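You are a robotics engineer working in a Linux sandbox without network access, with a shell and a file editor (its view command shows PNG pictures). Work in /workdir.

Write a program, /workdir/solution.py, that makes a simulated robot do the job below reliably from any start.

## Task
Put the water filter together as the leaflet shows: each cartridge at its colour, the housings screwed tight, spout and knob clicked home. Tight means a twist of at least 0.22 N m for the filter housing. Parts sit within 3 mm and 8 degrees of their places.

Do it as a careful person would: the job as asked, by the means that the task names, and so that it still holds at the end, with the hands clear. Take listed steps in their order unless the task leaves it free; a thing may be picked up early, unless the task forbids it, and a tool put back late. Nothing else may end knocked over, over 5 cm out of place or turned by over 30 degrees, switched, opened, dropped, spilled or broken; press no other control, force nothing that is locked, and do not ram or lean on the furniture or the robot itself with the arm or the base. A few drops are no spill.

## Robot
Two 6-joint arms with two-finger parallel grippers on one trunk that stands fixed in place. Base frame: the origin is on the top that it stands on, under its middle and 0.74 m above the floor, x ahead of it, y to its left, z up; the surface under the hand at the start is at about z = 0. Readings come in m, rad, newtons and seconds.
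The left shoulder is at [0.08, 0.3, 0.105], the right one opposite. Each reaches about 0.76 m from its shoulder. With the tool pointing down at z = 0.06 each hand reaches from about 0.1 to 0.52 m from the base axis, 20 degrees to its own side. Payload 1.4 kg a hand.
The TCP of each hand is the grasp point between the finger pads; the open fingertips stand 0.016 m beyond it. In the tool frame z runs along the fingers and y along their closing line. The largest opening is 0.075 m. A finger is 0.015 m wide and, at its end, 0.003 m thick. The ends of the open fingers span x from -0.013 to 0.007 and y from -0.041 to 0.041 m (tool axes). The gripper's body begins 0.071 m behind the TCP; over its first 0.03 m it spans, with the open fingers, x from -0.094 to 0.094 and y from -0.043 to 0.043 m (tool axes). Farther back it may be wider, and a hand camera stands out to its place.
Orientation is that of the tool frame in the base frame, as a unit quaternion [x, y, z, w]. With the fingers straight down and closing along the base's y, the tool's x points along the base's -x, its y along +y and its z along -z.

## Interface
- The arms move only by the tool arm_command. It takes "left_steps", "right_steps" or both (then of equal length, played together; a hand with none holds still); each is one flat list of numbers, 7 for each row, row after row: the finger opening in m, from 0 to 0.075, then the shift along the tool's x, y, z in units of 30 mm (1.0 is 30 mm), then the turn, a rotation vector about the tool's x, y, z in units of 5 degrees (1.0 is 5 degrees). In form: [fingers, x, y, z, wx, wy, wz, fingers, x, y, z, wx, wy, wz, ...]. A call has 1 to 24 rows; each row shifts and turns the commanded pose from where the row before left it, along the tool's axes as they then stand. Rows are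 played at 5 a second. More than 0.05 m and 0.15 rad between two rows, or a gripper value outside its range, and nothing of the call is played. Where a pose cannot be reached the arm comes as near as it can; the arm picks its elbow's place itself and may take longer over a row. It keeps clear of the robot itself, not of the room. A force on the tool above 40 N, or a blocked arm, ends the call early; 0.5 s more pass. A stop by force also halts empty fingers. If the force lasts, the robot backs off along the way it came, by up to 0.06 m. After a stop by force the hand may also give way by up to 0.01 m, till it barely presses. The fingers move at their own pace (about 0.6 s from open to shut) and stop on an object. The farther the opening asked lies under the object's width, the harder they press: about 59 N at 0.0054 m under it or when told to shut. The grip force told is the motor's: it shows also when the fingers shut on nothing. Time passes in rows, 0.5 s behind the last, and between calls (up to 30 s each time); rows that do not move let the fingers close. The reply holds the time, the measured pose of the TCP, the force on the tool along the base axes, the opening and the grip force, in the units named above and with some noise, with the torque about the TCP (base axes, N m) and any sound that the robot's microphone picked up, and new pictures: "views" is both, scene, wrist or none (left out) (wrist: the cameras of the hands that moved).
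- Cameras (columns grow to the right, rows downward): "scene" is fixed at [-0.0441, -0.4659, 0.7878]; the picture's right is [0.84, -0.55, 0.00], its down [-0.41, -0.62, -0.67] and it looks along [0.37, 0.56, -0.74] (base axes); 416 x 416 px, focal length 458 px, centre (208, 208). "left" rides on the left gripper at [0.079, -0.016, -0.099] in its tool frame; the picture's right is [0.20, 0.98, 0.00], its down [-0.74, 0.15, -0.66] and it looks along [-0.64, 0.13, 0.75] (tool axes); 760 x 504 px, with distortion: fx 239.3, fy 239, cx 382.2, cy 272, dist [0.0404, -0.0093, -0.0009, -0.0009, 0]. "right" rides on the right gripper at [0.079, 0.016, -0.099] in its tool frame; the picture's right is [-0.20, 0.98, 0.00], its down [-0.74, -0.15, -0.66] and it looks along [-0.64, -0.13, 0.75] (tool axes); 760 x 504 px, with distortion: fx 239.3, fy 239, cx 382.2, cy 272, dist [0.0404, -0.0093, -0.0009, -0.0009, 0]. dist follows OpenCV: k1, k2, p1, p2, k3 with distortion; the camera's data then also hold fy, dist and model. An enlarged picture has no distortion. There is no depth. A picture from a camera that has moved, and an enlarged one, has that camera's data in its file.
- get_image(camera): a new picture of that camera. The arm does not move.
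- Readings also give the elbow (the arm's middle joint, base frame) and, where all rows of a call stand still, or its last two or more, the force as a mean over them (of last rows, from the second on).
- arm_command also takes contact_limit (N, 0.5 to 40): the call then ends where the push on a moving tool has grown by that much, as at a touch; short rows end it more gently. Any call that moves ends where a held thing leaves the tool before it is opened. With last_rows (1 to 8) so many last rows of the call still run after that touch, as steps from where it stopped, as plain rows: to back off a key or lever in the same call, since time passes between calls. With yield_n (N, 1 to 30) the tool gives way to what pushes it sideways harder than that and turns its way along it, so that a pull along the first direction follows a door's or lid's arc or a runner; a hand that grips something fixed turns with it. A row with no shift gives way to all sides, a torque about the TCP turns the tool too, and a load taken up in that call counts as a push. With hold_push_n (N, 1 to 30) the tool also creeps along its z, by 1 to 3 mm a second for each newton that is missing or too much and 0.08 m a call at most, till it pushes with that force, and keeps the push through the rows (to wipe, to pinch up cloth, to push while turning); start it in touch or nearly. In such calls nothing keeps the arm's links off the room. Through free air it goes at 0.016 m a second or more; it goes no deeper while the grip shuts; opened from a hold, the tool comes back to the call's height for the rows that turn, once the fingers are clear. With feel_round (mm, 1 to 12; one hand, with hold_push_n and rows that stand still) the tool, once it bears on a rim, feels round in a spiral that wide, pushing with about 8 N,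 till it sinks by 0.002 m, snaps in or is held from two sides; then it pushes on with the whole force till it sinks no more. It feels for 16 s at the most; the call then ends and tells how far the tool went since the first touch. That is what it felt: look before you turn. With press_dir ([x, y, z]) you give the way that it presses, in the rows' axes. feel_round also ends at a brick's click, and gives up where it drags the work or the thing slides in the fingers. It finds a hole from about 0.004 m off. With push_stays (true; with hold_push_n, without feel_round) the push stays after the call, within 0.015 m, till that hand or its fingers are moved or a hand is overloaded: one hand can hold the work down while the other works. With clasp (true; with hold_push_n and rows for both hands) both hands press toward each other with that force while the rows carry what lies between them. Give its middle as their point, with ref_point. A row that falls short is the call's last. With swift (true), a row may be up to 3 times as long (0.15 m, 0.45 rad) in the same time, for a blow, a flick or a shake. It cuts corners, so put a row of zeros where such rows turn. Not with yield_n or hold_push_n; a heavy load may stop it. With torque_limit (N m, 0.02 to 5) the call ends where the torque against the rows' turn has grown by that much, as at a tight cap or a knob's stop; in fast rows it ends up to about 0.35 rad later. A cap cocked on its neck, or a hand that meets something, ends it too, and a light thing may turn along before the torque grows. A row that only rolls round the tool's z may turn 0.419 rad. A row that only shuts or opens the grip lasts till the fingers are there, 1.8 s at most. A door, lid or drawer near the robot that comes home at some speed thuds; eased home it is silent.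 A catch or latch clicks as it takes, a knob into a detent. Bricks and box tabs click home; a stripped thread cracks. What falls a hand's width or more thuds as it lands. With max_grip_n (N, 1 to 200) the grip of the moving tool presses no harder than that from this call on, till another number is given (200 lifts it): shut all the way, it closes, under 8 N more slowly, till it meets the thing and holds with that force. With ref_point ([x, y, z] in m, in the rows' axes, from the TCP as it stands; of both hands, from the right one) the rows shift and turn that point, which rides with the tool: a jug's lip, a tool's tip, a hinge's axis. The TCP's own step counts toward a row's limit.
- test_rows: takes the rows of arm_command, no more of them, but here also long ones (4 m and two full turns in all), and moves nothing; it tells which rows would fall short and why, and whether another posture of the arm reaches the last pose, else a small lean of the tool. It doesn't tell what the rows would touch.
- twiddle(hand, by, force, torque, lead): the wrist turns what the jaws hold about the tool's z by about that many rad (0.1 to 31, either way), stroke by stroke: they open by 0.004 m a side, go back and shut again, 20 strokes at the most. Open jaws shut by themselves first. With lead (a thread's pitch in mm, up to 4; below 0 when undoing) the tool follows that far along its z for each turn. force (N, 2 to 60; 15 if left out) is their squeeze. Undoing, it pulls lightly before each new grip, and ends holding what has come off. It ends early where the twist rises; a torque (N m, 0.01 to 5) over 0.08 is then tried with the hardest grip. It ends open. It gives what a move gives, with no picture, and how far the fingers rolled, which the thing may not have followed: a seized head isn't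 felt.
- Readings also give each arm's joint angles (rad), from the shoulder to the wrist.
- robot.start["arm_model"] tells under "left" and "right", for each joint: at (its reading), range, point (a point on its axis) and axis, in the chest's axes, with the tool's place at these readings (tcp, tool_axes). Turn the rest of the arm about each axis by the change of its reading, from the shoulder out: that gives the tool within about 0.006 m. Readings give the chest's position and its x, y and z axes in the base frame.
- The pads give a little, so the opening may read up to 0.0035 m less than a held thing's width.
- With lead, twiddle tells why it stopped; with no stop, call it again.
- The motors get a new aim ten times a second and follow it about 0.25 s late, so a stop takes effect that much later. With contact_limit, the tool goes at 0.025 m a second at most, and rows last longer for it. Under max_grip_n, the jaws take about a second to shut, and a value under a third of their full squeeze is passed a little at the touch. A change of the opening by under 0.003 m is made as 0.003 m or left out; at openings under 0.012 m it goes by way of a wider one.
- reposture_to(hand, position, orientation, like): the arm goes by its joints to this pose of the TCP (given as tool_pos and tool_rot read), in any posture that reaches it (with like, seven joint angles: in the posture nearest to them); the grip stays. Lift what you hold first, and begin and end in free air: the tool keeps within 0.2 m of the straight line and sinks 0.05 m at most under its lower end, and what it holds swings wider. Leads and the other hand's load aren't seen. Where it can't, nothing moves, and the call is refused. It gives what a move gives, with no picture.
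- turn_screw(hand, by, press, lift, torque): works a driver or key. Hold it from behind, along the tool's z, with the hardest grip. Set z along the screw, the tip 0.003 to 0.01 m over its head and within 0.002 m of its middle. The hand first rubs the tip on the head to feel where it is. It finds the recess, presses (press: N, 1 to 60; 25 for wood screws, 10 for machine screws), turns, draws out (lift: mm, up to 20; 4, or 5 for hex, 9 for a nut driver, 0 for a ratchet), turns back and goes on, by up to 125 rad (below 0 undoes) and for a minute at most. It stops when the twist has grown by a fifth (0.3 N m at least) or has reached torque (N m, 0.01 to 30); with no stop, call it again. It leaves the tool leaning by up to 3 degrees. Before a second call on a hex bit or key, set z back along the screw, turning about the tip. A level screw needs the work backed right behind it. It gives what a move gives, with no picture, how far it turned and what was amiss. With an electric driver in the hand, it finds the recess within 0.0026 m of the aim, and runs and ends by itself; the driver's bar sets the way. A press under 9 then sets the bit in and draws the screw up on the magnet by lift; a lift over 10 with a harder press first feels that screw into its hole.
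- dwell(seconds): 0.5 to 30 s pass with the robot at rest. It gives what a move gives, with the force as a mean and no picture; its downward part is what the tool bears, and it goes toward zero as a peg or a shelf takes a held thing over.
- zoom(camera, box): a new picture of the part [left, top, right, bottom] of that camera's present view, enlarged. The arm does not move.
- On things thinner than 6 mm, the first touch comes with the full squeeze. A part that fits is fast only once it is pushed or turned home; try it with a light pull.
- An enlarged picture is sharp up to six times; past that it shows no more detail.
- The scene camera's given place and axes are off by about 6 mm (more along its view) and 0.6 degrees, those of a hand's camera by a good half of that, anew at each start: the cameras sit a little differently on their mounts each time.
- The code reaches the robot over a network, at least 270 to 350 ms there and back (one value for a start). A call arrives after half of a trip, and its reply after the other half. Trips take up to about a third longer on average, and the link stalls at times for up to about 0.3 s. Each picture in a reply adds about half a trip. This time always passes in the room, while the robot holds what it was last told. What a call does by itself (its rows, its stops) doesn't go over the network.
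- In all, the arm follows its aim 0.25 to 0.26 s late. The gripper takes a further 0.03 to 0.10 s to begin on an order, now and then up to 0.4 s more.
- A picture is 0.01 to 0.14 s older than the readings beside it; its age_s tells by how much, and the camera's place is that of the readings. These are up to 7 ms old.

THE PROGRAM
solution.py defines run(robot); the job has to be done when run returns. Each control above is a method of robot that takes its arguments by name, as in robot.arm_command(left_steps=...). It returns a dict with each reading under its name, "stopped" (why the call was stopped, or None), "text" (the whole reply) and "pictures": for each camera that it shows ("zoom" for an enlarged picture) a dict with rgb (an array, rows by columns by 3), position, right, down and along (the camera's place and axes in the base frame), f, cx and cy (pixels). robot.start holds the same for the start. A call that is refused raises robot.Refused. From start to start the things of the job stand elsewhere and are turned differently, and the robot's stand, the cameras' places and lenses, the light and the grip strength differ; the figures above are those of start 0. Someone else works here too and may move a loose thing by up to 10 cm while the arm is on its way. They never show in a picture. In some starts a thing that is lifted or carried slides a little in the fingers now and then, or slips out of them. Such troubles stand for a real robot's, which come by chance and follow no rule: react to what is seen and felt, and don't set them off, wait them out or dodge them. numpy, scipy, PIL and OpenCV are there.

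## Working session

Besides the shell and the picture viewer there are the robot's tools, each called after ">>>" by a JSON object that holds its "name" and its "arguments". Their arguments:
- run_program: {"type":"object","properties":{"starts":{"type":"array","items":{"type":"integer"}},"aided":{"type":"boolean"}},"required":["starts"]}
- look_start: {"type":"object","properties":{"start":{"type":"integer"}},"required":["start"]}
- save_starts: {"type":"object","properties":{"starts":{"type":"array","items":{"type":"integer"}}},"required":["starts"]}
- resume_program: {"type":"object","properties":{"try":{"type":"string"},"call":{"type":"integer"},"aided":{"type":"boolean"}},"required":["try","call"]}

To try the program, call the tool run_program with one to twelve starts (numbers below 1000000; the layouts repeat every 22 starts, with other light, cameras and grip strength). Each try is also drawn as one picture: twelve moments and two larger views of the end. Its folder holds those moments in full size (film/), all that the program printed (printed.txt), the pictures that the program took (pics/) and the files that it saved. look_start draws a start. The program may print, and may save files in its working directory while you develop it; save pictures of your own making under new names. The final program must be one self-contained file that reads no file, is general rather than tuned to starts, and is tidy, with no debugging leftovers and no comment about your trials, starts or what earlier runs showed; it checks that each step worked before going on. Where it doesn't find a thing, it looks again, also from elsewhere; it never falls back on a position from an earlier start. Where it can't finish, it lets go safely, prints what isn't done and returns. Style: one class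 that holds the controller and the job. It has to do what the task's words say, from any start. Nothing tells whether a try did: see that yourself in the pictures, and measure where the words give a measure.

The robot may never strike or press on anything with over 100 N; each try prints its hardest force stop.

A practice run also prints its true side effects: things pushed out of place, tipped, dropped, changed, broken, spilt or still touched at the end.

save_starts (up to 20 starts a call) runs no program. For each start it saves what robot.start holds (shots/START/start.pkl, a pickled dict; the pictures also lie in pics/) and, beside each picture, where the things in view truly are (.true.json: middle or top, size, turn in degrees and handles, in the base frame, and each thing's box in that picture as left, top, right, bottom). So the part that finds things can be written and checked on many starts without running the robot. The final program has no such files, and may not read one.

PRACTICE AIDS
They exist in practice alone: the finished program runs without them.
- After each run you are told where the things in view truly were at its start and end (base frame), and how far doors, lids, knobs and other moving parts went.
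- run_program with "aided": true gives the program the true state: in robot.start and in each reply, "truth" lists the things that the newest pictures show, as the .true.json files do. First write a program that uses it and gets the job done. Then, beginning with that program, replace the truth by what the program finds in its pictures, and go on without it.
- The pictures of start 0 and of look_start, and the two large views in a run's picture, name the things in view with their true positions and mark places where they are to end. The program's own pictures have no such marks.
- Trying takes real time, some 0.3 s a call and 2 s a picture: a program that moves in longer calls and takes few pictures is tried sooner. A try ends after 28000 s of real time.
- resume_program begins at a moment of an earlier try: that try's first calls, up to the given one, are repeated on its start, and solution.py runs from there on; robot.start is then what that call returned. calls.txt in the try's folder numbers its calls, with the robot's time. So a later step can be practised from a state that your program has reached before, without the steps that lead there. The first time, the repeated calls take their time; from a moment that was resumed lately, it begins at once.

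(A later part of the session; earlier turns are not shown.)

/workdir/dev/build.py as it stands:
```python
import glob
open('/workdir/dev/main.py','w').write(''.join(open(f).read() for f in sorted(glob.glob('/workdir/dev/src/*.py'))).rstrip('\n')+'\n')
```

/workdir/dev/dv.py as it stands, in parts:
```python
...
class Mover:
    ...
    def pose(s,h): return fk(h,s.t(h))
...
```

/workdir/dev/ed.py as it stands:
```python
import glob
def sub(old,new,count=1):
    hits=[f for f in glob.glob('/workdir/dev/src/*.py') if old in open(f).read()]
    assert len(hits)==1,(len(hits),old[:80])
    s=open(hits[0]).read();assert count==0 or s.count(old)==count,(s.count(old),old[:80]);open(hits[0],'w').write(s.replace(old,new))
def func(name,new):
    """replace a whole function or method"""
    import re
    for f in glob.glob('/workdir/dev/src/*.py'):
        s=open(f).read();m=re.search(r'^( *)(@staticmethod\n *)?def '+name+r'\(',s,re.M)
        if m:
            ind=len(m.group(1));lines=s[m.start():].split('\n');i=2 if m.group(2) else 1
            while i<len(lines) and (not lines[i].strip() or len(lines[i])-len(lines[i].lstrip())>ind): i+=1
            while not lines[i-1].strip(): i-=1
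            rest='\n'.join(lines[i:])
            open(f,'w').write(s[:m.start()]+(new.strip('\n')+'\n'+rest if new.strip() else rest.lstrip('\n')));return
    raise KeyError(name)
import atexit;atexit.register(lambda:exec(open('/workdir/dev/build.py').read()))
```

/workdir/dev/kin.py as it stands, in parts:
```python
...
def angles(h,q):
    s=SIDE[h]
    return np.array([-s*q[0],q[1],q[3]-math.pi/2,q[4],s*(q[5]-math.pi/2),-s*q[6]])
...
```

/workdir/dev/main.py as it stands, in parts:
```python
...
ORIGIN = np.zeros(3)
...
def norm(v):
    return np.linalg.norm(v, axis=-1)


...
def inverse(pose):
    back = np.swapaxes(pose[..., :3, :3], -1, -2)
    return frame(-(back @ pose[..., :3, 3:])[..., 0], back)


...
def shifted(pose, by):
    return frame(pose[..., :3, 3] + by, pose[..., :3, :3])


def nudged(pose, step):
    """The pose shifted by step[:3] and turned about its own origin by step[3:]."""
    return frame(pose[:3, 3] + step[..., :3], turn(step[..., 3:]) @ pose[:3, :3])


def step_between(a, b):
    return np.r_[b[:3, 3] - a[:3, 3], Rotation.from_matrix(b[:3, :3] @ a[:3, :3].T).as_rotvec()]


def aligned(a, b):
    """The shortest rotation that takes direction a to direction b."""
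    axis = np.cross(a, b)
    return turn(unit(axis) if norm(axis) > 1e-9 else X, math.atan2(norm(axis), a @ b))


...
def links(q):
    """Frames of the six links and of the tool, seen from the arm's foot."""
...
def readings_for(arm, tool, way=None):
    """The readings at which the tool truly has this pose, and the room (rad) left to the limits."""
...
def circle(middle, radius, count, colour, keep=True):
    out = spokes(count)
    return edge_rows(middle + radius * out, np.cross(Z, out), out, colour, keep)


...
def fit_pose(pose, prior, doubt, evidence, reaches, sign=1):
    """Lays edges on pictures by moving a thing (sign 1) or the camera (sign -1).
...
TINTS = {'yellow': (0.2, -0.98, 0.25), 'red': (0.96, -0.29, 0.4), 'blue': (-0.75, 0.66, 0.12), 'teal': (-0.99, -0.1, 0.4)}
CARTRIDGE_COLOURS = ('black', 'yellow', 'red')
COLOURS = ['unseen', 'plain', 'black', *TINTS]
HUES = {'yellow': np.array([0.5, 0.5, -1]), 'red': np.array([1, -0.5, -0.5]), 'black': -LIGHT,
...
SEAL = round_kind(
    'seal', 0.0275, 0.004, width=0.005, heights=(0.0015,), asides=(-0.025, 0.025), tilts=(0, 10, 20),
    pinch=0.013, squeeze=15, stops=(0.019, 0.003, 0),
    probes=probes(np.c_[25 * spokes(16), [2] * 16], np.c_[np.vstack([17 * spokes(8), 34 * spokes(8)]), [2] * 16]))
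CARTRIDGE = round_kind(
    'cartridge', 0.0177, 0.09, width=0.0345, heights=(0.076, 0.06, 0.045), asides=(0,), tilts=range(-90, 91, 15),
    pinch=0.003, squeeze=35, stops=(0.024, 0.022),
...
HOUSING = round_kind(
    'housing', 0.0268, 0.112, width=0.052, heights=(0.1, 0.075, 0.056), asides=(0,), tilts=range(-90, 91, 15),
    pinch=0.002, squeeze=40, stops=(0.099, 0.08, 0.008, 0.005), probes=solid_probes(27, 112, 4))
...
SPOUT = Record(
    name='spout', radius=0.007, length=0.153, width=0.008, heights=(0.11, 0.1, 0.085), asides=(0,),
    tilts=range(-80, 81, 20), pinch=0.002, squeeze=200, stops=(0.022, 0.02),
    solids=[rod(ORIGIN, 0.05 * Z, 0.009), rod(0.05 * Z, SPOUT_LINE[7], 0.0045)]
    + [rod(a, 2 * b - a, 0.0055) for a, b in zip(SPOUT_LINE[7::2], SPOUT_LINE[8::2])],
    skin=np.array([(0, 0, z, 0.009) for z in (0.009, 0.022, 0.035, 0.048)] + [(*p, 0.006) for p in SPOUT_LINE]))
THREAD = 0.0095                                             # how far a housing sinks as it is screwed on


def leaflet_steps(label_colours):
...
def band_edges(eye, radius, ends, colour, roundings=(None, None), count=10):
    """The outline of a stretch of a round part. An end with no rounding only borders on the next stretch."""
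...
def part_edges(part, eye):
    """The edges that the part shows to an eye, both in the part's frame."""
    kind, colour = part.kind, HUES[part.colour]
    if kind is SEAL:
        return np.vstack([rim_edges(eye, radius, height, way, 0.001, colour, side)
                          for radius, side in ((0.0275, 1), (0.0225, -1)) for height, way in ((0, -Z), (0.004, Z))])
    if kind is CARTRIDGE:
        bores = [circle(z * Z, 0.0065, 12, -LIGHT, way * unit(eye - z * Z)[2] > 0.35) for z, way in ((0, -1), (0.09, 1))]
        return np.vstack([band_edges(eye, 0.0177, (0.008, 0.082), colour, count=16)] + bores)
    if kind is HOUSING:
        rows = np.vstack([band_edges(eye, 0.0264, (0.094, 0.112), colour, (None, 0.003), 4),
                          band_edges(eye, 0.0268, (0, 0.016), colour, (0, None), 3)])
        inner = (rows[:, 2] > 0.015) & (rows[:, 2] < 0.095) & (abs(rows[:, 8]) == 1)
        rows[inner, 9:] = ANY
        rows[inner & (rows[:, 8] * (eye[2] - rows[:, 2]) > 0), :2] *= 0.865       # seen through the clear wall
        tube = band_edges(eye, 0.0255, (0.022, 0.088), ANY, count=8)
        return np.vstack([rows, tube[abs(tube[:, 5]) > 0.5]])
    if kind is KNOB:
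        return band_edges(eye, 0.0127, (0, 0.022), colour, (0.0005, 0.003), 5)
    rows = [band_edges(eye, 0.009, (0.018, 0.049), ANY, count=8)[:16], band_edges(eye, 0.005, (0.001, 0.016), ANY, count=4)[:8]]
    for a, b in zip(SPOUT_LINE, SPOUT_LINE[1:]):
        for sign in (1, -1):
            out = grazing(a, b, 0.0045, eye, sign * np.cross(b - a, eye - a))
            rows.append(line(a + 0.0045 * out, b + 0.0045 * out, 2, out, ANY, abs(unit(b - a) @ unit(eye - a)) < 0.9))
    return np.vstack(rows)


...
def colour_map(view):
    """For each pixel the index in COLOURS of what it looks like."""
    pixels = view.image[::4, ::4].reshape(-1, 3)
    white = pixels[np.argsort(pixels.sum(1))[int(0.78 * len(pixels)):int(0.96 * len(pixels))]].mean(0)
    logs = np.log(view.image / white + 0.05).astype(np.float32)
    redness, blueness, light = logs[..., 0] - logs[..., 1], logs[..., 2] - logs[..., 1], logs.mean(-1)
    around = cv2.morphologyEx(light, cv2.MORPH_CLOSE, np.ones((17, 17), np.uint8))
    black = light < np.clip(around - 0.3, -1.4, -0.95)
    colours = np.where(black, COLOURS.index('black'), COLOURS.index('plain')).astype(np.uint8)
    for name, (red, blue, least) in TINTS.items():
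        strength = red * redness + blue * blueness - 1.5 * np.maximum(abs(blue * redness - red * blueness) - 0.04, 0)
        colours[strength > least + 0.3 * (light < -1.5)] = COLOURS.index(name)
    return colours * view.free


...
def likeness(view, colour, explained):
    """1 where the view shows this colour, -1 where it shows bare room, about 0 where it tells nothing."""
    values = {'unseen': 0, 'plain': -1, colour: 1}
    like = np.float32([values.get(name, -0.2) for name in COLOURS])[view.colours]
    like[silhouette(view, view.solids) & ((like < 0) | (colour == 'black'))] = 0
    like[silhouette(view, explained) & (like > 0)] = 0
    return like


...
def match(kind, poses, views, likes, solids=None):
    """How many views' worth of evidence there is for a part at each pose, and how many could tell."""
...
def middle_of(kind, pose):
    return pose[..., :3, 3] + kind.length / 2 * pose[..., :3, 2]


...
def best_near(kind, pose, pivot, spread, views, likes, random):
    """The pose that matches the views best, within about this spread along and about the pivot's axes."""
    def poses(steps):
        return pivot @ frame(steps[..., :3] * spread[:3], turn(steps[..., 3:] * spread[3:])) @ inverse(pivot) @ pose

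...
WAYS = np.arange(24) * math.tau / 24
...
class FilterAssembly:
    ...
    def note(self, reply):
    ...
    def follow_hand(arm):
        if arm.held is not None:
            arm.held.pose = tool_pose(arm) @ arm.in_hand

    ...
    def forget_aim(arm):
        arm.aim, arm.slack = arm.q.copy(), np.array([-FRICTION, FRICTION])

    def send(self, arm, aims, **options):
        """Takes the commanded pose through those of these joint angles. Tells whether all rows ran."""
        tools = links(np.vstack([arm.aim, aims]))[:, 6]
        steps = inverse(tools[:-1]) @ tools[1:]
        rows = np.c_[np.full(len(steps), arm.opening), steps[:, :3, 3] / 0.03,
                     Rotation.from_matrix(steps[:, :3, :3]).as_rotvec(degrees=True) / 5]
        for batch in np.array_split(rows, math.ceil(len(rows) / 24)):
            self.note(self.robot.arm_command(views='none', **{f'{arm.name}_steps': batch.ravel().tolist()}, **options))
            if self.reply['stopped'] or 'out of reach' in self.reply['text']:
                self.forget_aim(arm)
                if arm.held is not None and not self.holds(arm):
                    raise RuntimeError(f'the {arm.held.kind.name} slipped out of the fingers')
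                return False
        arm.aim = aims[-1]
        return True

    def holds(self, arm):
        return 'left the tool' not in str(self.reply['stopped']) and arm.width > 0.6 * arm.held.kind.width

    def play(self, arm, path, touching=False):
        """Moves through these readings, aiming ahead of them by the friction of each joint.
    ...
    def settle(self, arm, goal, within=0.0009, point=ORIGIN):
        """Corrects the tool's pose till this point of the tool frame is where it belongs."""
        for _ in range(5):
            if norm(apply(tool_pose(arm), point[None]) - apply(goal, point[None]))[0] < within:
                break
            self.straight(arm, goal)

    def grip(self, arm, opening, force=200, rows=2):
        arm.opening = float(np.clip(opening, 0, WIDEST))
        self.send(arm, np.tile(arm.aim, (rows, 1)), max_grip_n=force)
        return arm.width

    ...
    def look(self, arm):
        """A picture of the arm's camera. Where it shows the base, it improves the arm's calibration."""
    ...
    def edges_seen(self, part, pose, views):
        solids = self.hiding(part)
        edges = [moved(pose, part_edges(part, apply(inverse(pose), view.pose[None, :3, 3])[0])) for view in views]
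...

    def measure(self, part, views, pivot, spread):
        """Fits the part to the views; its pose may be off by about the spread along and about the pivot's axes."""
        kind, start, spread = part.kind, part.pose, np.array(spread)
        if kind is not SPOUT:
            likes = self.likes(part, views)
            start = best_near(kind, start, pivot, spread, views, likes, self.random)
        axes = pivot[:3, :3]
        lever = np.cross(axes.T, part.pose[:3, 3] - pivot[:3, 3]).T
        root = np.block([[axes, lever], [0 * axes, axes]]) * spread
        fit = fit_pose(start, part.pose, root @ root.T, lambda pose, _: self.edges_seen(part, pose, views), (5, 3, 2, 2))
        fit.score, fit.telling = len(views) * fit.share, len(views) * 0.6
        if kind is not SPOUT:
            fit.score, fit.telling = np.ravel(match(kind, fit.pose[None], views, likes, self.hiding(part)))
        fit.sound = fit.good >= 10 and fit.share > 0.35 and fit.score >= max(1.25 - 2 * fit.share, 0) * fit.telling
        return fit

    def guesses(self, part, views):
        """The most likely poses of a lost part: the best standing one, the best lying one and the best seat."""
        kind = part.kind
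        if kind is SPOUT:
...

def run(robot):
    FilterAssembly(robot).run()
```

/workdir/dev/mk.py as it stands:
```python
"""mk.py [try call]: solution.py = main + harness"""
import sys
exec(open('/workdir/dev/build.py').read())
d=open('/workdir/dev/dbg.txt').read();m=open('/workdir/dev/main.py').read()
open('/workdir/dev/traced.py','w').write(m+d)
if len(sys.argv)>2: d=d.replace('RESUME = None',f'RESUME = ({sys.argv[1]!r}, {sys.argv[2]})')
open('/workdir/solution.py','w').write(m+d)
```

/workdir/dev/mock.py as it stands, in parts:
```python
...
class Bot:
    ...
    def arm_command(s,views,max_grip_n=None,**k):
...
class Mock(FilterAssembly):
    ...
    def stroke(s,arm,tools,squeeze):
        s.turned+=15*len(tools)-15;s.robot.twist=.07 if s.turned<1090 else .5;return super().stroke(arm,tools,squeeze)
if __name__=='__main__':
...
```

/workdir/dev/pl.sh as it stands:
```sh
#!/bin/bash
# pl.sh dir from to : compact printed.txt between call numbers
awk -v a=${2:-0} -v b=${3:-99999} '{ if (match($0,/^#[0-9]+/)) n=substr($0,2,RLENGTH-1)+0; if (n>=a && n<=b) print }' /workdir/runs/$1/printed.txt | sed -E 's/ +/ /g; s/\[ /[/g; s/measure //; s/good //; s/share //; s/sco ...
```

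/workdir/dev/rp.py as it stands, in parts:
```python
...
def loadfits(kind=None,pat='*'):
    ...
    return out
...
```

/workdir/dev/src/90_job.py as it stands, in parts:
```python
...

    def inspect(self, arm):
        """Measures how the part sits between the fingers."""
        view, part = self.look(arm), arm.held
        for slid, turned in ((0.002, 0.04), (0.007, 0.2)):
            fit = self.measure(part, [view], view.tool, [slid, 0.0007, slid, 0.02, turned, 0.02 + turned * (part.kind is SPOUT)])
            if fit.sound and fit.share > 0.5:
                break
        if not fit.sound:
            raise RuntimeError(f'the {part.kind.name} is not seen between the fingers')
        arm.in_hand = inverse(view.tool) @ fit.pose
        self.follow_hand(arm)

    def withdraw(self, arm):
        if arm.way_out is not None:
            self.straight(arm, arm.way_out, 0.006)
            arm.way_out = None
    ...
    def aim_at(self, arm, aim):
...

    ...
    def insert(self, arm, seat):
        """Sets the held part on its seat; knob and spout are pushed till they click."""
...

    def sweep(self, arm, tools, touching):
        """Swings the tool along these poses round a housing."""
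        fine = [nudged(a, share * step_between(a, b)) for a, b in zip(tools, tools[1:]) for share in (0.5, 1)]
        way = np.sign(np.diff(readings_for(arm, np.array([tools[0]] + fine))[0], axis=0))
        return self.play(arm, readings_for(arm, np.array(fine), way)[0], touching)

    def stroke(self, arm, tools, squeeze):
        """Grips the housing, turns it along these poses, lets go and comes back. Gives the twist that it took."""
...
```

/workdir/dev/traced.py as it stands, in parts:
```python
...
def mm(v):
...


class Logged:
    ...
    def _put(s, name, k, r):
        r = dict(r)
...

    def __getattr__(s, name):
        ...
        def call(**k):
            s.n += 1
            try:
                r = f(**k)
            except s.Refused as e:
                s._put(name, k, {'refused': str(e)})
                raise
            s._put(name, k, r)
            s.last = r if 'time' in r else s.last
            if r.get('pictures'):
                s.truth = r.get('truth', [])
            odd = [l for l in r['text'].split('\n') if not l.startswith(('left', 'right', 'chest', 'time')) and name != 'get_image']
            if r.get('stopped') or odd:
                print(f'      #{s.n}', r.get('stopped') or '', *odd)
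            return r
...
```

```bash
cd /workdir/dev; cat > e.py <<'EOF'
from ed import *
sub("""bores = [circle(z * Z, 0.0065, 12,""","""bores = [circle(z * Z, 0.0063, 12,""")
sub("band_edges(eye, 0.0177, (0.008, 0.082), colour, count=16)","band_edges(eye, 0.0172, (0.0075, 0.0825), colour, count=16)")
sub("'cartridge', 0.0177, 0.09","'cartridge', 0.0172, 0.09")
sub("COLOURS = ['unseen', 'plain', 'black', *TINTS]","COLOURS = ['unseen', 'plain', 'dusky', 'black', *TINTS]")
sub("""    black = light < np.clip(around - 0.3, -1.4, -0.95)
    colours = np.where(black, COLOURS.index('black'), COLOURS.index('plain')).astype(np.uint8)
""","""    colours = np.where(light < -0.95, COLOURS.index('dusky'), COLOURS.index('plain')).astype(np.uint8)
    colours[light < np.clip(around - 0.3, -1.4, -0.95)] = COLOURS.index('black')
""")
sub("values = {'unseen': 0, 'plain': -1, colour: 1}","values = {'unseen': 0, 'plain': -1, 'dusky': 0.2 if colour == 'black' else -1, colour: 1}")
EOF
python e.py; cat > g3.py <<'EOF'
from rp import *
F=[x for x in loadfits() if x.kind is not SEAL]
class J(FilterAssembly):
    def __init__(s): s.random=np.random.default_rng(0);s.parts=[]
    def hiding(s,p): return s.h
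j=J()
for x in F:
    j.h=x.hiding;x.view.colours=colour_map(x.view)
    p=Record(kind=x.kind,colour=x.colour,pose=x.old)
    pivot,spread=x.args;spread=np.array(spread)
    likes=j.likes(p,[x.view]);out=[]
    axes = pivot[:3, :3];lever = np.cross(axes.T, p.pose[:3, 3] - pivot[:3, 3]).T;root = np.block([[axes, lever], [0 * axes, axes]]) * spread
    starts=[x.old,best_near(x.kind,x.old,pivot,spread,[x.view],likes,j.random)]
    for st in starts:
        t0=time.time()
        f=fit_pose(st,p.pose,root@root.T,lambda pose,_:j.edges_seen(p,pose,[x.view]),(5,3,2,2))
        sc,te=np.ravel(match(x.kind,f.pose[None],[x.view],likes,x.hiding))
        out.append(f'{f.good:3d} {f.share:.2f} {sc:5.2f}/{te:.2f} {mm(middle_of(x.kind,f.pose)-x.true)} {np.degrees(np.arccos(min(1,f.pose[2,2]))):.1f}')
    print(x.d[4:],x.n,x.colour,'H' if x.held else ' ','prior',mm(middle_of(x.kind,x.old)-x.true),x.t.get('tilt',0),'|',' | '.join(out))
print(time.time()-t0)
EOF
python g3.py | sed -E 's/ +/ /g; s/\[ /[/g'
```

```text
start0 144 yellow prior [0.2 -0.1 0. ] 0 | 65 0.97 1.00/1.00 [-0.9 -0.1 -0.3] 0.1 | 65 0.97 1.00/1.00 [-0.9 -0.1 -0.3] 0.1
start0 152 yellow H prior [0.6 0.5 -2.1] 1 | 26 1.00 0.83/0.83 [-1. 0.4 -1.1] 0.6 | 26 1.00 0.83/0.83 [-1. 0.4 -1.2] 0.6
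start0 154 yellow H prior [3.1 -0.6 -1.6] 2 | 27 1.00 0.83/0.83 [1.3 -0.2 -1.9] 0.7 | 27 1.00 0.83/0.83 [1.3 -0.1 -1.9] 0.7
start0 161 yellow H prior [3.3 -1.3 -3. ] 3 | 27 1.00 0.83/0.83 [1.8 -1. -3.2] 0.6 | 27 1.00 0.83/0.83 [1.8 -1. -3.2] 0.6
start0 171 yellow prior [0. 0. -0.5] 0 | 65 0.97 1.00/1.00 [-0.1 -0.2 -0.9] 0.1 | 65 0.97 1.00/1.00 [-0.1 -0.2 -0.9] 0.1
start0 173 black prior [-0.6 -0.3 0. ] 0 | 65 0.98 0.77/0.80 [-0.9 -0.3 -0.3] 0.4 | 65 0.98 0.77/0.80 [-0.9 -0.3 -0.3] 0.4
start0 180 black H prior [0.9 0.4 -3. ] 0 | 29 1.00 0.70/0.70 [-0.2 0.1 -1.3] 1.0 | 29 1.00 0.70/0.70 [-0.2 0.1 -1.3] 1.0
start0 183 black H prior [2.6 -1. -2.4] 2 | 28 0.97 0.35/0.35 [1.1 -0.3 -2.1] 0.8 | 28 0.97 0.35/0.35 [1.1 -0.3 -2.1] 0.8
start0 185 black H prior [1.8 -1.4 -2.8] 2 | 28 0.97 0.29/0.29 [0.3 -0.6 -2.6] 0.7 | 20 0.74 0.24/0.24 [0.8 -0.6 -1.3] 2.2
start0 187 black H prior [2.6 -0.9 -2.2] 2 | 28 0.97 0.28/0.29 [0.9 -0.2 -2.1] 0.7 | 28 0.97 0.28/0.29 [0.9 -0.2 -2.1] 0.7
start0 189 black H prior [2.1 -1. -2.2] 3 | 28 0.97 0.36/0.36 [0.7 -0.3 -1.8] 1.3 | 21 0.75 0.33/0.33 [1.1 -0.4 -0.8] 1.2
start0 191 black H prior [2.8 -1.7 -2.7] 3 | 28 0.97 0.29/0.29 [1.4 -1.2 -2.7] 1.1 | 28 0.97 0.29/0.29 [1.4 -1.2 -2.7] 1.1
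start0 193 black H prior [2.4 -1.3 -2.8] 2 | 28 0.97 0.32/0.32 [0.9 -0.7 -2.4] 0.8 | 28 0.97 0.32/0.32 [0.9 -0.7 -2.4] 0.8
start0 195 black H prior [2.4 -1.2 -2.7] 2 | 28 0.97 0.34/0.34 [0.9 -0.3 -2.4] 0.8 | 28 0.97 0.34/0.34 [0.9 -0.3 -2.4] 0.8
start0 197 black H prior [2.4 -1.5 -2.5] 3 | 27 0.93 0.43/0.43 [1. -0.9 -2.5] 1.1 | 27 0.93 0.43/0.43 [1. -0.9 -2.5] 1.1
start0 199 black H prior [2. -1.3 -2.9] 3 | 28 0.97 0.34/0.34 [0.5 -0.4 -2.8] 1.2 | 28 0.97 0.34/0.34 [0.5 -0.4 -2.8] 1.2
start0 201 black H prior [1.9 -0.7 -2.5] 2 | 29 1.00 0.29/0.29 [0.5 -0.1 -1.9] 0.6 | 29 1.00 0.29/0.29 [0.5 -0.1 -1.9] 0.6
start0 203 black H prior [2.8 -1.7 -2.9] 2 | 29 0.97 0.35/0.35 [1.1 -0.9 -2.9] 0.3 | 29 0.97 0.35/0.35 [1.1 -0.9 -2.9] 0.3
start0 205 black H prior [2.6 -1.6 -2.2] 2 | 28 0.97 0.39/0.39 [1.1 -0.9 -1.8] 0.8 | 28 0.97 0.39/0.39 [1.1 -0.9 -1.8] 0.8
start0 207 black H prior [2.2 -1.5 -3. ] 3 | 28 0.97 0.28/0.28 [0.6 -0.6 -2.8] 0.8 | 28 0.97 0.28/0.28 [0.6 -0.6 -2.8] 0.8
start0 209 black H prior [1.9 -1.8 -2.3] 3 | 29 1.00 0.29/0.29 [0.3 -1. -2.1] 1.1 | 29 1.00 0.29/0.29 [0.3 -1. -2.1] 1.1
start0 211 black H prior [2.6 -1.1 -2.7] 3 | 29 1.00 0.31/0.31 [1.1 -0.2 -2.3] 1.0 | 29 1.00 0.31/0.31 [1.1 -0.2 -2.3] 1.0
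start0 213 black H prior [2.6 -1. -2.7] 3 | 28 0.93 0.16/0.27 [1.2 -0.3 -2.5] 0.9 | 28 0.93 0.16/0.27 [1.2 -0.3 -2.5] 0.8
start5 141 yellow prior [-0.2 -0.3 0. ] 0 | 63 0.94 1.00/1.00 [-0.6 -0.4 -0.5] 0.3 | 63 0.94 1.00/1.00 [-0.6 -0.5 -0.5] 0.3
start5 147 yellow H prior [0.9 1.5 -1.6] 0 | 25 0.93 0.83/0.83 [0.4 0.3 -1.6] 1.2 | 25 0.93 0.83/0.83 [0.4 0.3 -1.6] 1.2
start5 149 yellow H prior [2.2 2.3 -2.3] 2 | 25 0.93 0.83/0.83 [1.5 1.5 -2.5] 0.8 | 25 0.93 0.83/0.83 [1.5 1.5 -2.5] 0.7
start5 151 yellow H prior [2.8 1.8 -3.5] 3 | 25 0.93 0.83/0.83 [2.3 1.1 -3.6] 0.7 | 25 0.93 0.83/0.83 [2.3 1. -3.6] 0.7
start5 158 yellow prior [0. 0. -0.5] 0 | 63 0.94 1.00/1.00 [0. 0.1 -0.9] 0.2 | 63 0.94 1.00/1.00 [0. 0.1 -0.9] 0.2
start5 160 black prior [-0.6 -0.3 0. ] 0 | 67 0.99 0.90/0.95 [-0.4 -0. -0.9] 0.2 | 66 0.97 0.90/0.96 [-0.4 0. -0.9] 0.2
start5 167 black H prior [1.5 2. -3.2] 1 | 42 0.98 0.71/0.73 [0.2 0.6 -2. ] 1.7 | 42 0.98 0.71/0.73 [0.2 0.6 -2. ] 1.7
start5 170 black H prior [2.8 0.5 -2.5] 2 | 42 0.98 0.80/0.80 [0.7 0. -2.1] 1.4 | 42 0.98 0.80/0.80 [0.7 0. -2.1] 1.4
start5 176 black H prior [2.5 0.8 -3. ] 3 | 43 0.98 0.89/0.89 [0.9 -0. -2.4] 1.7 | 43 0.98 0.89/0.89 [0.9 -0. -2.4] 1.7
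start5 183 black prior [1. -0. -0.5] 0 | 64 0.94 0.89/0.92 [1. 0.3 -1.5] 0.3 | 64 0.94 0.89/0.92 [1. 0.3 -1.5] 0.3
start5 186 red prior [-0.2 -1. 0. ] 0 | 63 0.94 1.00/1.00 [-0.5 -0.4 -0.8] 0.2 | 63 0.94 1.00/1.00 [-0.5 -0.4 -0.8] 0.2
start5 194 red H prior [1.2 1.1 -1.6] 1 | 26 0.93 0.83/0.83 [0.5 0.6 -1.6] 2.1 | 26 0.93 0.83/0.83 [0.5 0.6 -1.6] 2.1
start5 197 red H prior [2.5 -2. -3. ] 2 | 27 0.96 0.83/0.83 [1.5 -1.1 -3. ] 0.5 | 27 0.96 0.83/0.83 [1.5 -1.1 -3. ] 0.5
start5 201 red H prior [2.8 -1.9 -3.6] 3 | 27 0.96 0.83/0.83 [2. -1.5 -3.5] 0.7 | 27 0.96 0.83/0.83 [2. -1.5 -3.5] 0.7
start5 213 red prior [0. 0. -0.5] 0 | 64 0.96 1.00/1.00 [-0. -0.1 -1.3] 0.1 | 64 0.96 1.00/1.00 [-0.1 -0.1 -1.3] 0.1
start5 215 blue prior [-0.2 0.1 0. ] 0 | 73 0.89 0.89/1.00 [0.2 -1. -0.9] 0.1 | 73 0.89 0.89/1.00 [0.2 -1. -0.9] 0.2
start5 221 blue H prior [-0.6 -1. -0.7] 1 | 47 0.78 0.44/0.87 [-0.3 -0.7 -1.1] 1.6 | 49 0.82 0.44/0.87 [-0.1 -0.6 -1.1] 1.7
start5 224 blue H prior [0.9 1.1 -1.5] 0 | 47 0.78 0.59/0.81 [1. 0.9 -1.7] 1.3 | 21 0.36 0.68/0.81 [-0.9 -0.6 -3.9] 1.0
start5 229 blue H prior [-1.6 -0.3 -3.9] 2 | 34 0.59 0.60/0.81 [-1.7 -1.6 -3. ] 4.4 | 25 0.44 0.68/0.81 [-1.2 -1.1 -4.2] 0.4
start5 236 blue H prior [-1.4 -0.5 -3.3] 1 | 33 0.56 0.57/0.81 [-2.2 -1.7 -2.5] 3.8 | 24 0.42 0.68/0.81 [-1.5 -1.2 -3.6] 0.8
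start5 241 blue H prior [-2.1 -1. -3.5] 2 | 31 0.55 0.29/0.76 [-1.2 -0.9 -1.8] 0.6 | 26 0.46 0.55/0.81 [-2.1 -1.4 -4.3] 0.5
start5 250 blue prior [0. 0. 0.] 0 | 72 0.86 0.73/1.00 [0.2 0.3 -1.4] 0.1 | 72 0.86 0.73/1.00 [0.2 0.3 -1.4] 0.1
start5 382 blue prior [-1. 0. -0.5] 0 | 74 0.89 0.60/1.00 [-1. -0.2 -0.9] 0.1 | 74 0.89 0.60/1.00 [-1. -0.2 -0.9] 0.1
start5 385 blue prior [-0.2 0. 0. ] 0 | 83 0.97 1.00/1.00 [0.3 -0.4 -0.7] 0.1 | 84 0.98 1.00/1.00 [0.3 -0.4 -0.7] 0.1
start5 395 blue H prior [-1.9 -1.9 -1.2] 2 | 52 0.85 0.60/0.87 [-1.2 -1.7 -0.8] 1.8 | 52 0.85 0.60/0.87 [-1.2 -1.8 -0.8] 1.9
start5 398 blue H prior [0.3 1.7 -1.7] 1 | 52 0.84 0.76/0.87 [0.2 0.9 -2.2] 1.5 | 52 0.84 0.76/0.87 [0.2 0.9 -2.2] 1.5
start5 405 blue H prior [1.3 0.8 -1.7] 1 | 49 0.79 0.76/0.87 [1.4 0.5 -2. ] 0.4 | 49 0.79 0.76/0.87 [1.4 0.5 -1.9] 0.4
start5 412 blue H prior [1.8 1.2 -1.8] 1 | 49 0.79 0.62/0.81 [1.6 0.7 -2. ] 0.7 | 49 0.79 0.62/0.81 [1.6 0.7 -2. ] 0.7
start5 419 blue H prior [1.4 1.5 -1.7] 1 | 45 0.73 0.42/0.80 [1.2 0.9 -1.7] 0.2 | 27 0.44 0.64/0.81 [-1.4 0.7 -2.3] 0.6
start5 431 blue prior [0. -0. 0.] 0 | 75 0.87 0.73/1.00 [0.6 0.3 -1.2] 0.2 | 74 0.86 0.73/1.00 [0.6 0.3 -1.2] 0.1
0.03055095672607422
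```

```bash
cd /workdir/runs; ls 030_start5 | head -50; ls 030_start5/film; /workdir/dev/pl.sh 030_start5 250 385; grep -v "^$" 030_start5/calls.txt | sed -n '360,384p' | cut -c1-200
```

```text
calls.txt
film
film.png
log.pkl
pics
printed.txt
solution.py
state100.pkl
state108.pkl
state132.pkl
state139.pkl
state158.pkl
state183.pkl
state213.pkl
state250.pkl
state259.pkl
state267.pkl
state278.pkl
state290.pkl
state294.pkl
state305.pkl
state313.pkl
state321.pkl
state382.pkl
state43.pkl
state431.pkl
state445.pkl
state453.pkl
state461.pkl
state469.pkl
state477.pkl
state485.pkl
state493.pkl
state501.pkl
state509.pkl
state517.pkl
state525.pkl
state533.pkl
state537.pkl
state545.pkl
state65.pkl
state74.pkl
00_0s.png
01_33s.png
02_76s.png
03_127s.png
04_199s.png
05_280s.png
06_396s.png
07_548s.png
08_756s.png
09_887s.png
10_1036s.png
11_1161s.png
#250 540s look left fit 66 0.85 
 blue housing n1 72 0.86 0.73/1.00 [0.2 120.4 57.6] ax [-1. -2. 1000.] moved [0.2 0.3 -1.4] ERR [0.2 0.3 -1.4] tilt 0.1/0
#250 540s === step 6 blue housing try 2
#250 540s screw left tilt 12 x 105
#252 544s look left fit 172 0.92 
Setback: row 1 steps farther than a row can; nothing moved.
#259 558s === step 6 blue housing try 3
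#259 558s screw left tilt 12 x 105
#261 562s look left fit 172 0.93 
Setback: row 1 steps farther than a row can; nothing moved.
#267 575s === step 6 blue housing try 4
#267 575s screw left tilt 12 x 105
#269 580s look left fit 170 0.93 
Setback: row 1 steps farther than a row can; nothing moved.
#278 604s === step 6 blue housing try 5
#278 604s screw left tilt 12 x 105
#280 609s look left fit 170 0.92 
Setback: row 1 steps farther than a row can; nothing moved.
#290 635s === step 6 blue housing try 6
#290 635s screw left tilt 12 x 105
#292 640s look left fit 168 0.93 
Setback: row 1 steps farther than a row can; nothing moved.
#294 643s === step 6 blue housing try 7
#294 643s screw left tilt 12 x 105
#296 646s look left fit 168 0.92 
Setback: row 1 steps farther than a row can; nothing moved.
#305 669s === step 6 blue housing try 8
#305 669s screw left tilt 12 x 105
#307 675s look left fit 167 0.93 
Setback: row 1 steps farther than a row can; nothing moved.
#313 686s === step 6 blue housing try 9
#313 686s screw left tilt 12 x 105
#315 691s look left fit 169 0.92 
Setback: row 1 steps farther than a row can; nothing moved.
#321 704s === step 6 blue housing try 10
#321 704s screw left tilt 18 x 105
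#323 706s look left fit 96 0.89 
#329 723s stroke 11 8 twist 0.01
#334 736s stroke 11 8 twist 0.07
#338 748s stroke 11 8 twist 0.09
#342 760s stroke 11 8 twist 0.03
#347 774s stroke 11 8 twist 0.05
#352 787s stroke 11 8 twist 0.09
#358 801s stroke 11 8 twist 0.06
#362 814s stroke 11 8 twist 0.4
#366 823s stroke 15 4 twist 0.32
#370 832s stroke 21 4 twist 0.36
#379 847s stroke 28 4 twist 0.6
#382 851s look left fit 96 0.84 
 blue housing n1 74 0.89 0.60/1.00 [0.1 119.9 49.1] ax [-1. -1. 1000.] moved [0. -0.2 -0.4] ERR [-1. -0.2 -0.9] tilt 0.1/0
#382 851s === step 6 blue housing try 11
#382 851s === step 7 blue housing try 1
#382 851s take blue housing [59.8 -270. 10. ] ax [-0. -0. 1000.] left tilt 45 at [-0.4 0.6 77.1]
#385 860s look left fit 17 0.94 
 blue housing n1 83 0.97 1.00/1.00 [60.2 -270.4 9.3] ax [1. -0. 1000.] moved [0.4 -0.4 -0.7] ERR [0.3 -0.4 -0.7] tilt 0.1/0
360 828.1 s arm_command
361 829.7 s arm_command
362 832.0 s arm_command
363 833.5 s arm_command
364 834.8 s arm_command
365 836.1 s arm_command
366 837.3 s arm_command
367 838.6 s arm_command
368 840.8 s arm_command
369 843.1 s arm_command
370 844.7 s arm_command
371 847.0 s arm_command
372 848.9 s arm_command
373 851.4 s arm_command
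374 851.7 s get_image
375 856.9 s arm_command
376 860.5 s arm_command
377 860.9 s get_image
378 863.3 s arm_command
379 865.3 s arm_command
380 866.5 s arm_command
381 867.8 s arm_command
382 869.1 s arm_command
383 870.3 s arm_command
384 871.5 s arm_command
```

```bash
cd /workdir/dev; cat > e.py <<'EOF'
from ed import *
func('send','''
    def send(self, arm, aims, **options):
        """Takes the commanded pose through those of these joint angles. Tells whether all rows ran."""
        aims = np.vstack([arm.aim, aims])
        while len(long := np.flatnonzero(np.any(norm(tool_steps(aims).reshape(-1, 2, 3)) > (0.045, 0.14), 1))):
            aims = np.insert(aims, long + 1, (aims[long] + aims[long + 1]) / 2, 0)
        rows = np.insert(tool_steps(aims) / np.repeat((0.03, math.radians(5)), 3), 0, arm.opening, 1)
        for batch in np.array_split(rows, math.ceil(len(rows) / 24)):
            self.note(self.robot.arm_command(views='none', **{f'{arm.name}_steps': batch.ravel().tolist()}, **options))
            if self.reply['stopped'] or 'out of reach' in self.reply['text']:
                self.forget_aim(arm)
                if arm.held is not None and not self.holds(arm):
                    raise RuntimeError(f'the {arm.held.kind.name} slipped out of the fingers')
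                return False
        arm.aim = aims[-1]
        return True
''')
func('between','''
def tool_steps(q):
    """The tool's shift and turn from each of these joint angles to the next, in its own axes."""
    tools = links(q)[:, 6]
    steps = inverse(tools[:-1]) @ tools[1:]
    return np.c_[steps[:, :3, 3], Rotation.from_matrix(steps[:, :3, :3]).as_rotvec()]


def between(a, b, speed=1.0):
    """Readings for the rows of a joint move from a to b, eased at both ends."""
    steps = tool_steps(np.linspace(a, b, 9))
    count = int(8 * max(norm(steps[:, :3]).max() / 0.032, norm(steps[:, 3:]).max() / 0.09) / speed) + 1
    paces = np.r_[0.4, np.ones(count), 0.4] if count > 1 else np.ones(2)
    return a + np.cumsum(paces / paces.sum())[:, None] * (b - a)
''')
func('measure','''
    def measure(self, part, views, pivot, spread):
        """Fits the part to the views; its pose may be off by about the spread along and about the pivot's axes."""
        kind, starts, spread = part.kind, [part.pose], np.array(spread)
        if kind is not SPOUT:
            likes = self.likes(part, views)
            starts.append(best_near(kind, part.pose, pivot, spread, views, likes, self.random))
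        axes = pivot[:3, :3]
        lever = np.cross(axes.T, part.pose[:3, 3] - pivot[:3, 3]).T
        root = np.block([[axes, lever], [0 * axes, axes]]) * spread
        fits = [fit_pose(start, part.pose, root @ root.T, lambda pose, _: self.edges_seen(part, pose, views), (5, 3, 2, 2))
                for start in starts]
        fit = max(fits, key=lambda fit: fit.good)
        fit.score, fit.telling = len(views) * fit.share, len(views) * 0.6
        if kind is not SPOUT:
            fit.score, fit.telling = np.ravel(match(kind, fit.pose[None], views, likes, self.hiding(part)))
        fit.sound = fit.good >= 10 and fit.share > 0.35 and fit.score >= (1.25 - 2 * fit.share) * fit.telling
        return fit
''')
func('inspect','''
    def inspect(self, arm):
        """Measures how the part sits between the fingers: about as before or, if that fits badly, slid farther."""
        view, part, best = self.look(arm), arm.held, None
        for slid, turned in ((0.002, 0.04), (0.007, 0.2)):
            fit = self.measure(part, [view], view.tool, [slid, 0.0007, slid, 0.02, turned, 0.02 + turned * (part.kind is SPOUT)])
            if fit.sound and (best is None or fit.good > 1.15 * best.good):
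                best = fit
            if fit.sound and fit.share > 0.7:
                break
        if best is None:
            raise RuntimeError(f'the {part.kind.name} is not seen between the fingers')
        arm.in_hand = inverse(view.tool) @ best.pose
        self.follow_hand(arm)
''')
func('sweep','''
    def sweep(self, arm, tools, touching):
        """Swings the tool from the first of these poses through the others. Gives the twist that it then meets."""
        q = readings_for(arm, tools)[0]
        self.play(arm, readings_for(arm, tools[1:], np.sign(np.diff(q, axis=0)))[0], touching)
        return self.reply[f'{arm.name}_ft_torque'][2]
''')
func('stroke','''
    def grip_housing(self, arm, tool, squeeze):
        self.settle(arm, tool, 0.001)
        if abs(self.grip(arm, 0, squeeze, 4) - HOUSING.width) > 0.003:
            raise RuntimeError('the fingers missed the housing')

    def stroke(self, arm, tools, squeeze):
        """Grips the housing, turns it along these poses, lets go and comes back. Gives the twist that it took."""
        self.grip_housing(arm, tools[0], squeeze)
        twist = self.sweep(arm, subdivided(tools, 2), True)
        self.grip(arm, 0.067)
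        self.sweep(arm, subdivided(tools[::-1], 2), False)
        return twist

    def tighten(self, arm, tools, idle):
        """Turns the housing on bit by bit in a firm grip. Tells whether the twist rose well past that of a tight one."""
        self.grip_housing(arm, tools[0], 32)
        tools, tight = subdivided(tools, 12), False
        for count in range(2, len(tools) + 1):
            if tight := self.sweep(arm, tools[count - 2:count], True) > idle + 2 * TIGHT:
                break
        self.aim_at(arm, arm.q)
        self.grip(arm, 0.067)
        self.sweep(arm, tools[count - 1::-1][::-1][::3][::-1], False) if count > 3 else None
        return tight
''')
sub("THREAD = 0.0095                                             # how far a housing sinks as it is screwed on\n",
"THREAD = 0.0095                                             # how far a housing sinks as it is screwed on\nTIGHT = 0.22                                                # N m\n")
sub('''def aligned(a, b):''','''def subdivided(poses, count):
    """These poses with so many even steps from each to the next."""
    shares = np.arange(count)[:, None] / count
    return np.vstack([nudged(a, shares * step_between(a, b)) for a, b in zip(poses, poses[1:])] + [poses[-1:]])


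def aligned(a, b):''')
EOF
python e.py; grep -n "def screw" -A32 src/90_job.py
```

```text
225:    def screw(self, part, seat):
226-        """Screws the housing down. The light grip is a clutch: it slips before the loose base can turn."""
227-        arm, grips, entries = self.best_stroke(part, seat)
228-        tools, entry = seat @ grips, entries[0]
229-        self.park(self.other(arm))
230-        arm.opening = 0.068
231-        self.travel(arm, readings_for(arm, backed(tools[entry], 0.035))[0])
232-        self.look(arm)
233-        self.straight(arm, tools[entry], 0.005)
234-        if entry:
235-            self.sweep(arm, tools[entry::-1], False)
236-        arm.way_out, idle = shifted(tools[0], 0.012 * Z), []
237-        while len(idle) * (len(tools) - 1) < 24 * 4.5:
238-            twist = self.stroke(arm, tools, 11)
239-            if twist > np.median(idle or [0.08]) + 0.13:
240-                part.fast = any(self.stroke(arm, tools[:4], squeeze) > np.median(idle or [0.12]) + 0.3 for squeeze in (15, 21, 28))
241-                if part.fast:
242-                    break
243-            idle.append(twist)
244-        if entry:
245-            self.sweep(arm, tools[:entry + 1], False)
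246-        arm.way_out = backed(tools[entry], 0.035)
247-        self.withdraw(arm)
248-        part.pose = shifted(seat, -THREAD * Z)
249-        self.check_seat(arm, part)
250-
251-    # ------------------------------------------------------------ the steps
252-
253-    def advance(self, step):
254-        """Takes the next action toward this step."""
255-        kind, seat = step.kind, step.seat
256-        holder = next((arm for arm in self.arms if arm.held is not None), None)
257-        if holder is None:
```

```bash
cd /workdir/dev; cat > e.py <<'EOF'
from ed import *
sub("""        self.sweep(arm, tools[count - 1::-1][::-1][::3][::-1], False) if count > 3 else None
""","""        self.sweep(arm, tools[count - 1::-1], False)
""")
sub("twist = self.sweep(arm, subdivided(tools, 2), True)","twist = self.sweep(arm, subdivided(shifted(tools, np.linspace(ORIGIN, -0.0015 * Z, len(tools))), 2), True)")
sub("""        while len(idle) * (len(tools) - 1) < 24 * 4.5:
            twist = self.stroke(arm, tools, 11)
            if twist > np.median(idle or [0.08]) + 0.13:
                part.fast = any(self.stroke(arm, tools[:4], squeeze) > np.median(idle or [0.12]) + 0.3 for squeeze in (15, 21, 28))
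                if part.fast:
                    break
            idle.append(twist)
""","""        while len(twists) * (len(tools) - 1) < 4.5 * len(WAYS) and not part.fast:
            idle = min(np.median(twists or [0.08]), 0.2)
            twists.append(self.stroke(arm, tools, 11))
            part.fast = twists[-1] > idle + 0.13 and self.tighten(arm, tools[:4], idle)
""")
sub("arm.way_out, idle = shifted(tools[0], 0.012 * Z), []","arm.way_out, twists = shifted(tools[0], 0.012 * Z), []")
sub("self.sweep(arm, tools[entry::-1], False)","self.sweep(arm, subdivided(tools[entry::-1], 2), False)")
sub("self.sweep(arm, tools[:entry + 1], False)","self.sweep(arm, subdivided(tools[:entry + 1], 2), False)")
EOF
python e.py
python - <<'EOF'
s=open('/workdir/dev/dbg.txt').read()
s=s.replace("""                s._put(name, k, {'refused': str(e)})
                raise""","""                s.n -= 1
                raise""")
s=s.replace("""

def run(robot):""","""
    def sweep(s, arm, tools, touching):
        t = super().sweep(arm, tools, touching)
        if touching and len(tools) == 2:
            print('        twist', t)
        return t


def run(robot):""")
open('/workdir/dev/dbg.txt','w').write(s)
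s=open('/workdir/dev/mock.py').read()
s=s.replace("""        s.turned+=15*len(tools)-15;s.robot.twist=.07 if s.turned<1090 else .5;""","""        s.turned+=15*len(tools)-15;s.robot.twist=.07 if s.turned<1090 else .6;""")
open('/workdir/dev/mock.py','w').write(s)
EOF
python mk.py; timeout 200 python mock.py 0 0 5
```

```text
The filter is put together.
0 18s sim 819 calls 326 looks 73 seL0 seL0 seL10 caL15 caL15 caL15 hoL30 [l18x105] hoR45 [l18x105] ho_R45 [l25x120] knL-15 spR40
The filter is put together.
5 19s sim 867 calls 346 looks 76 seL0 seL0 seL0 caL15 caL15 caL15 hoL30 [l12x105] hoL45 [l12x105] ho_L-60 > hoL30 [l12x120] knL0 spR40
```

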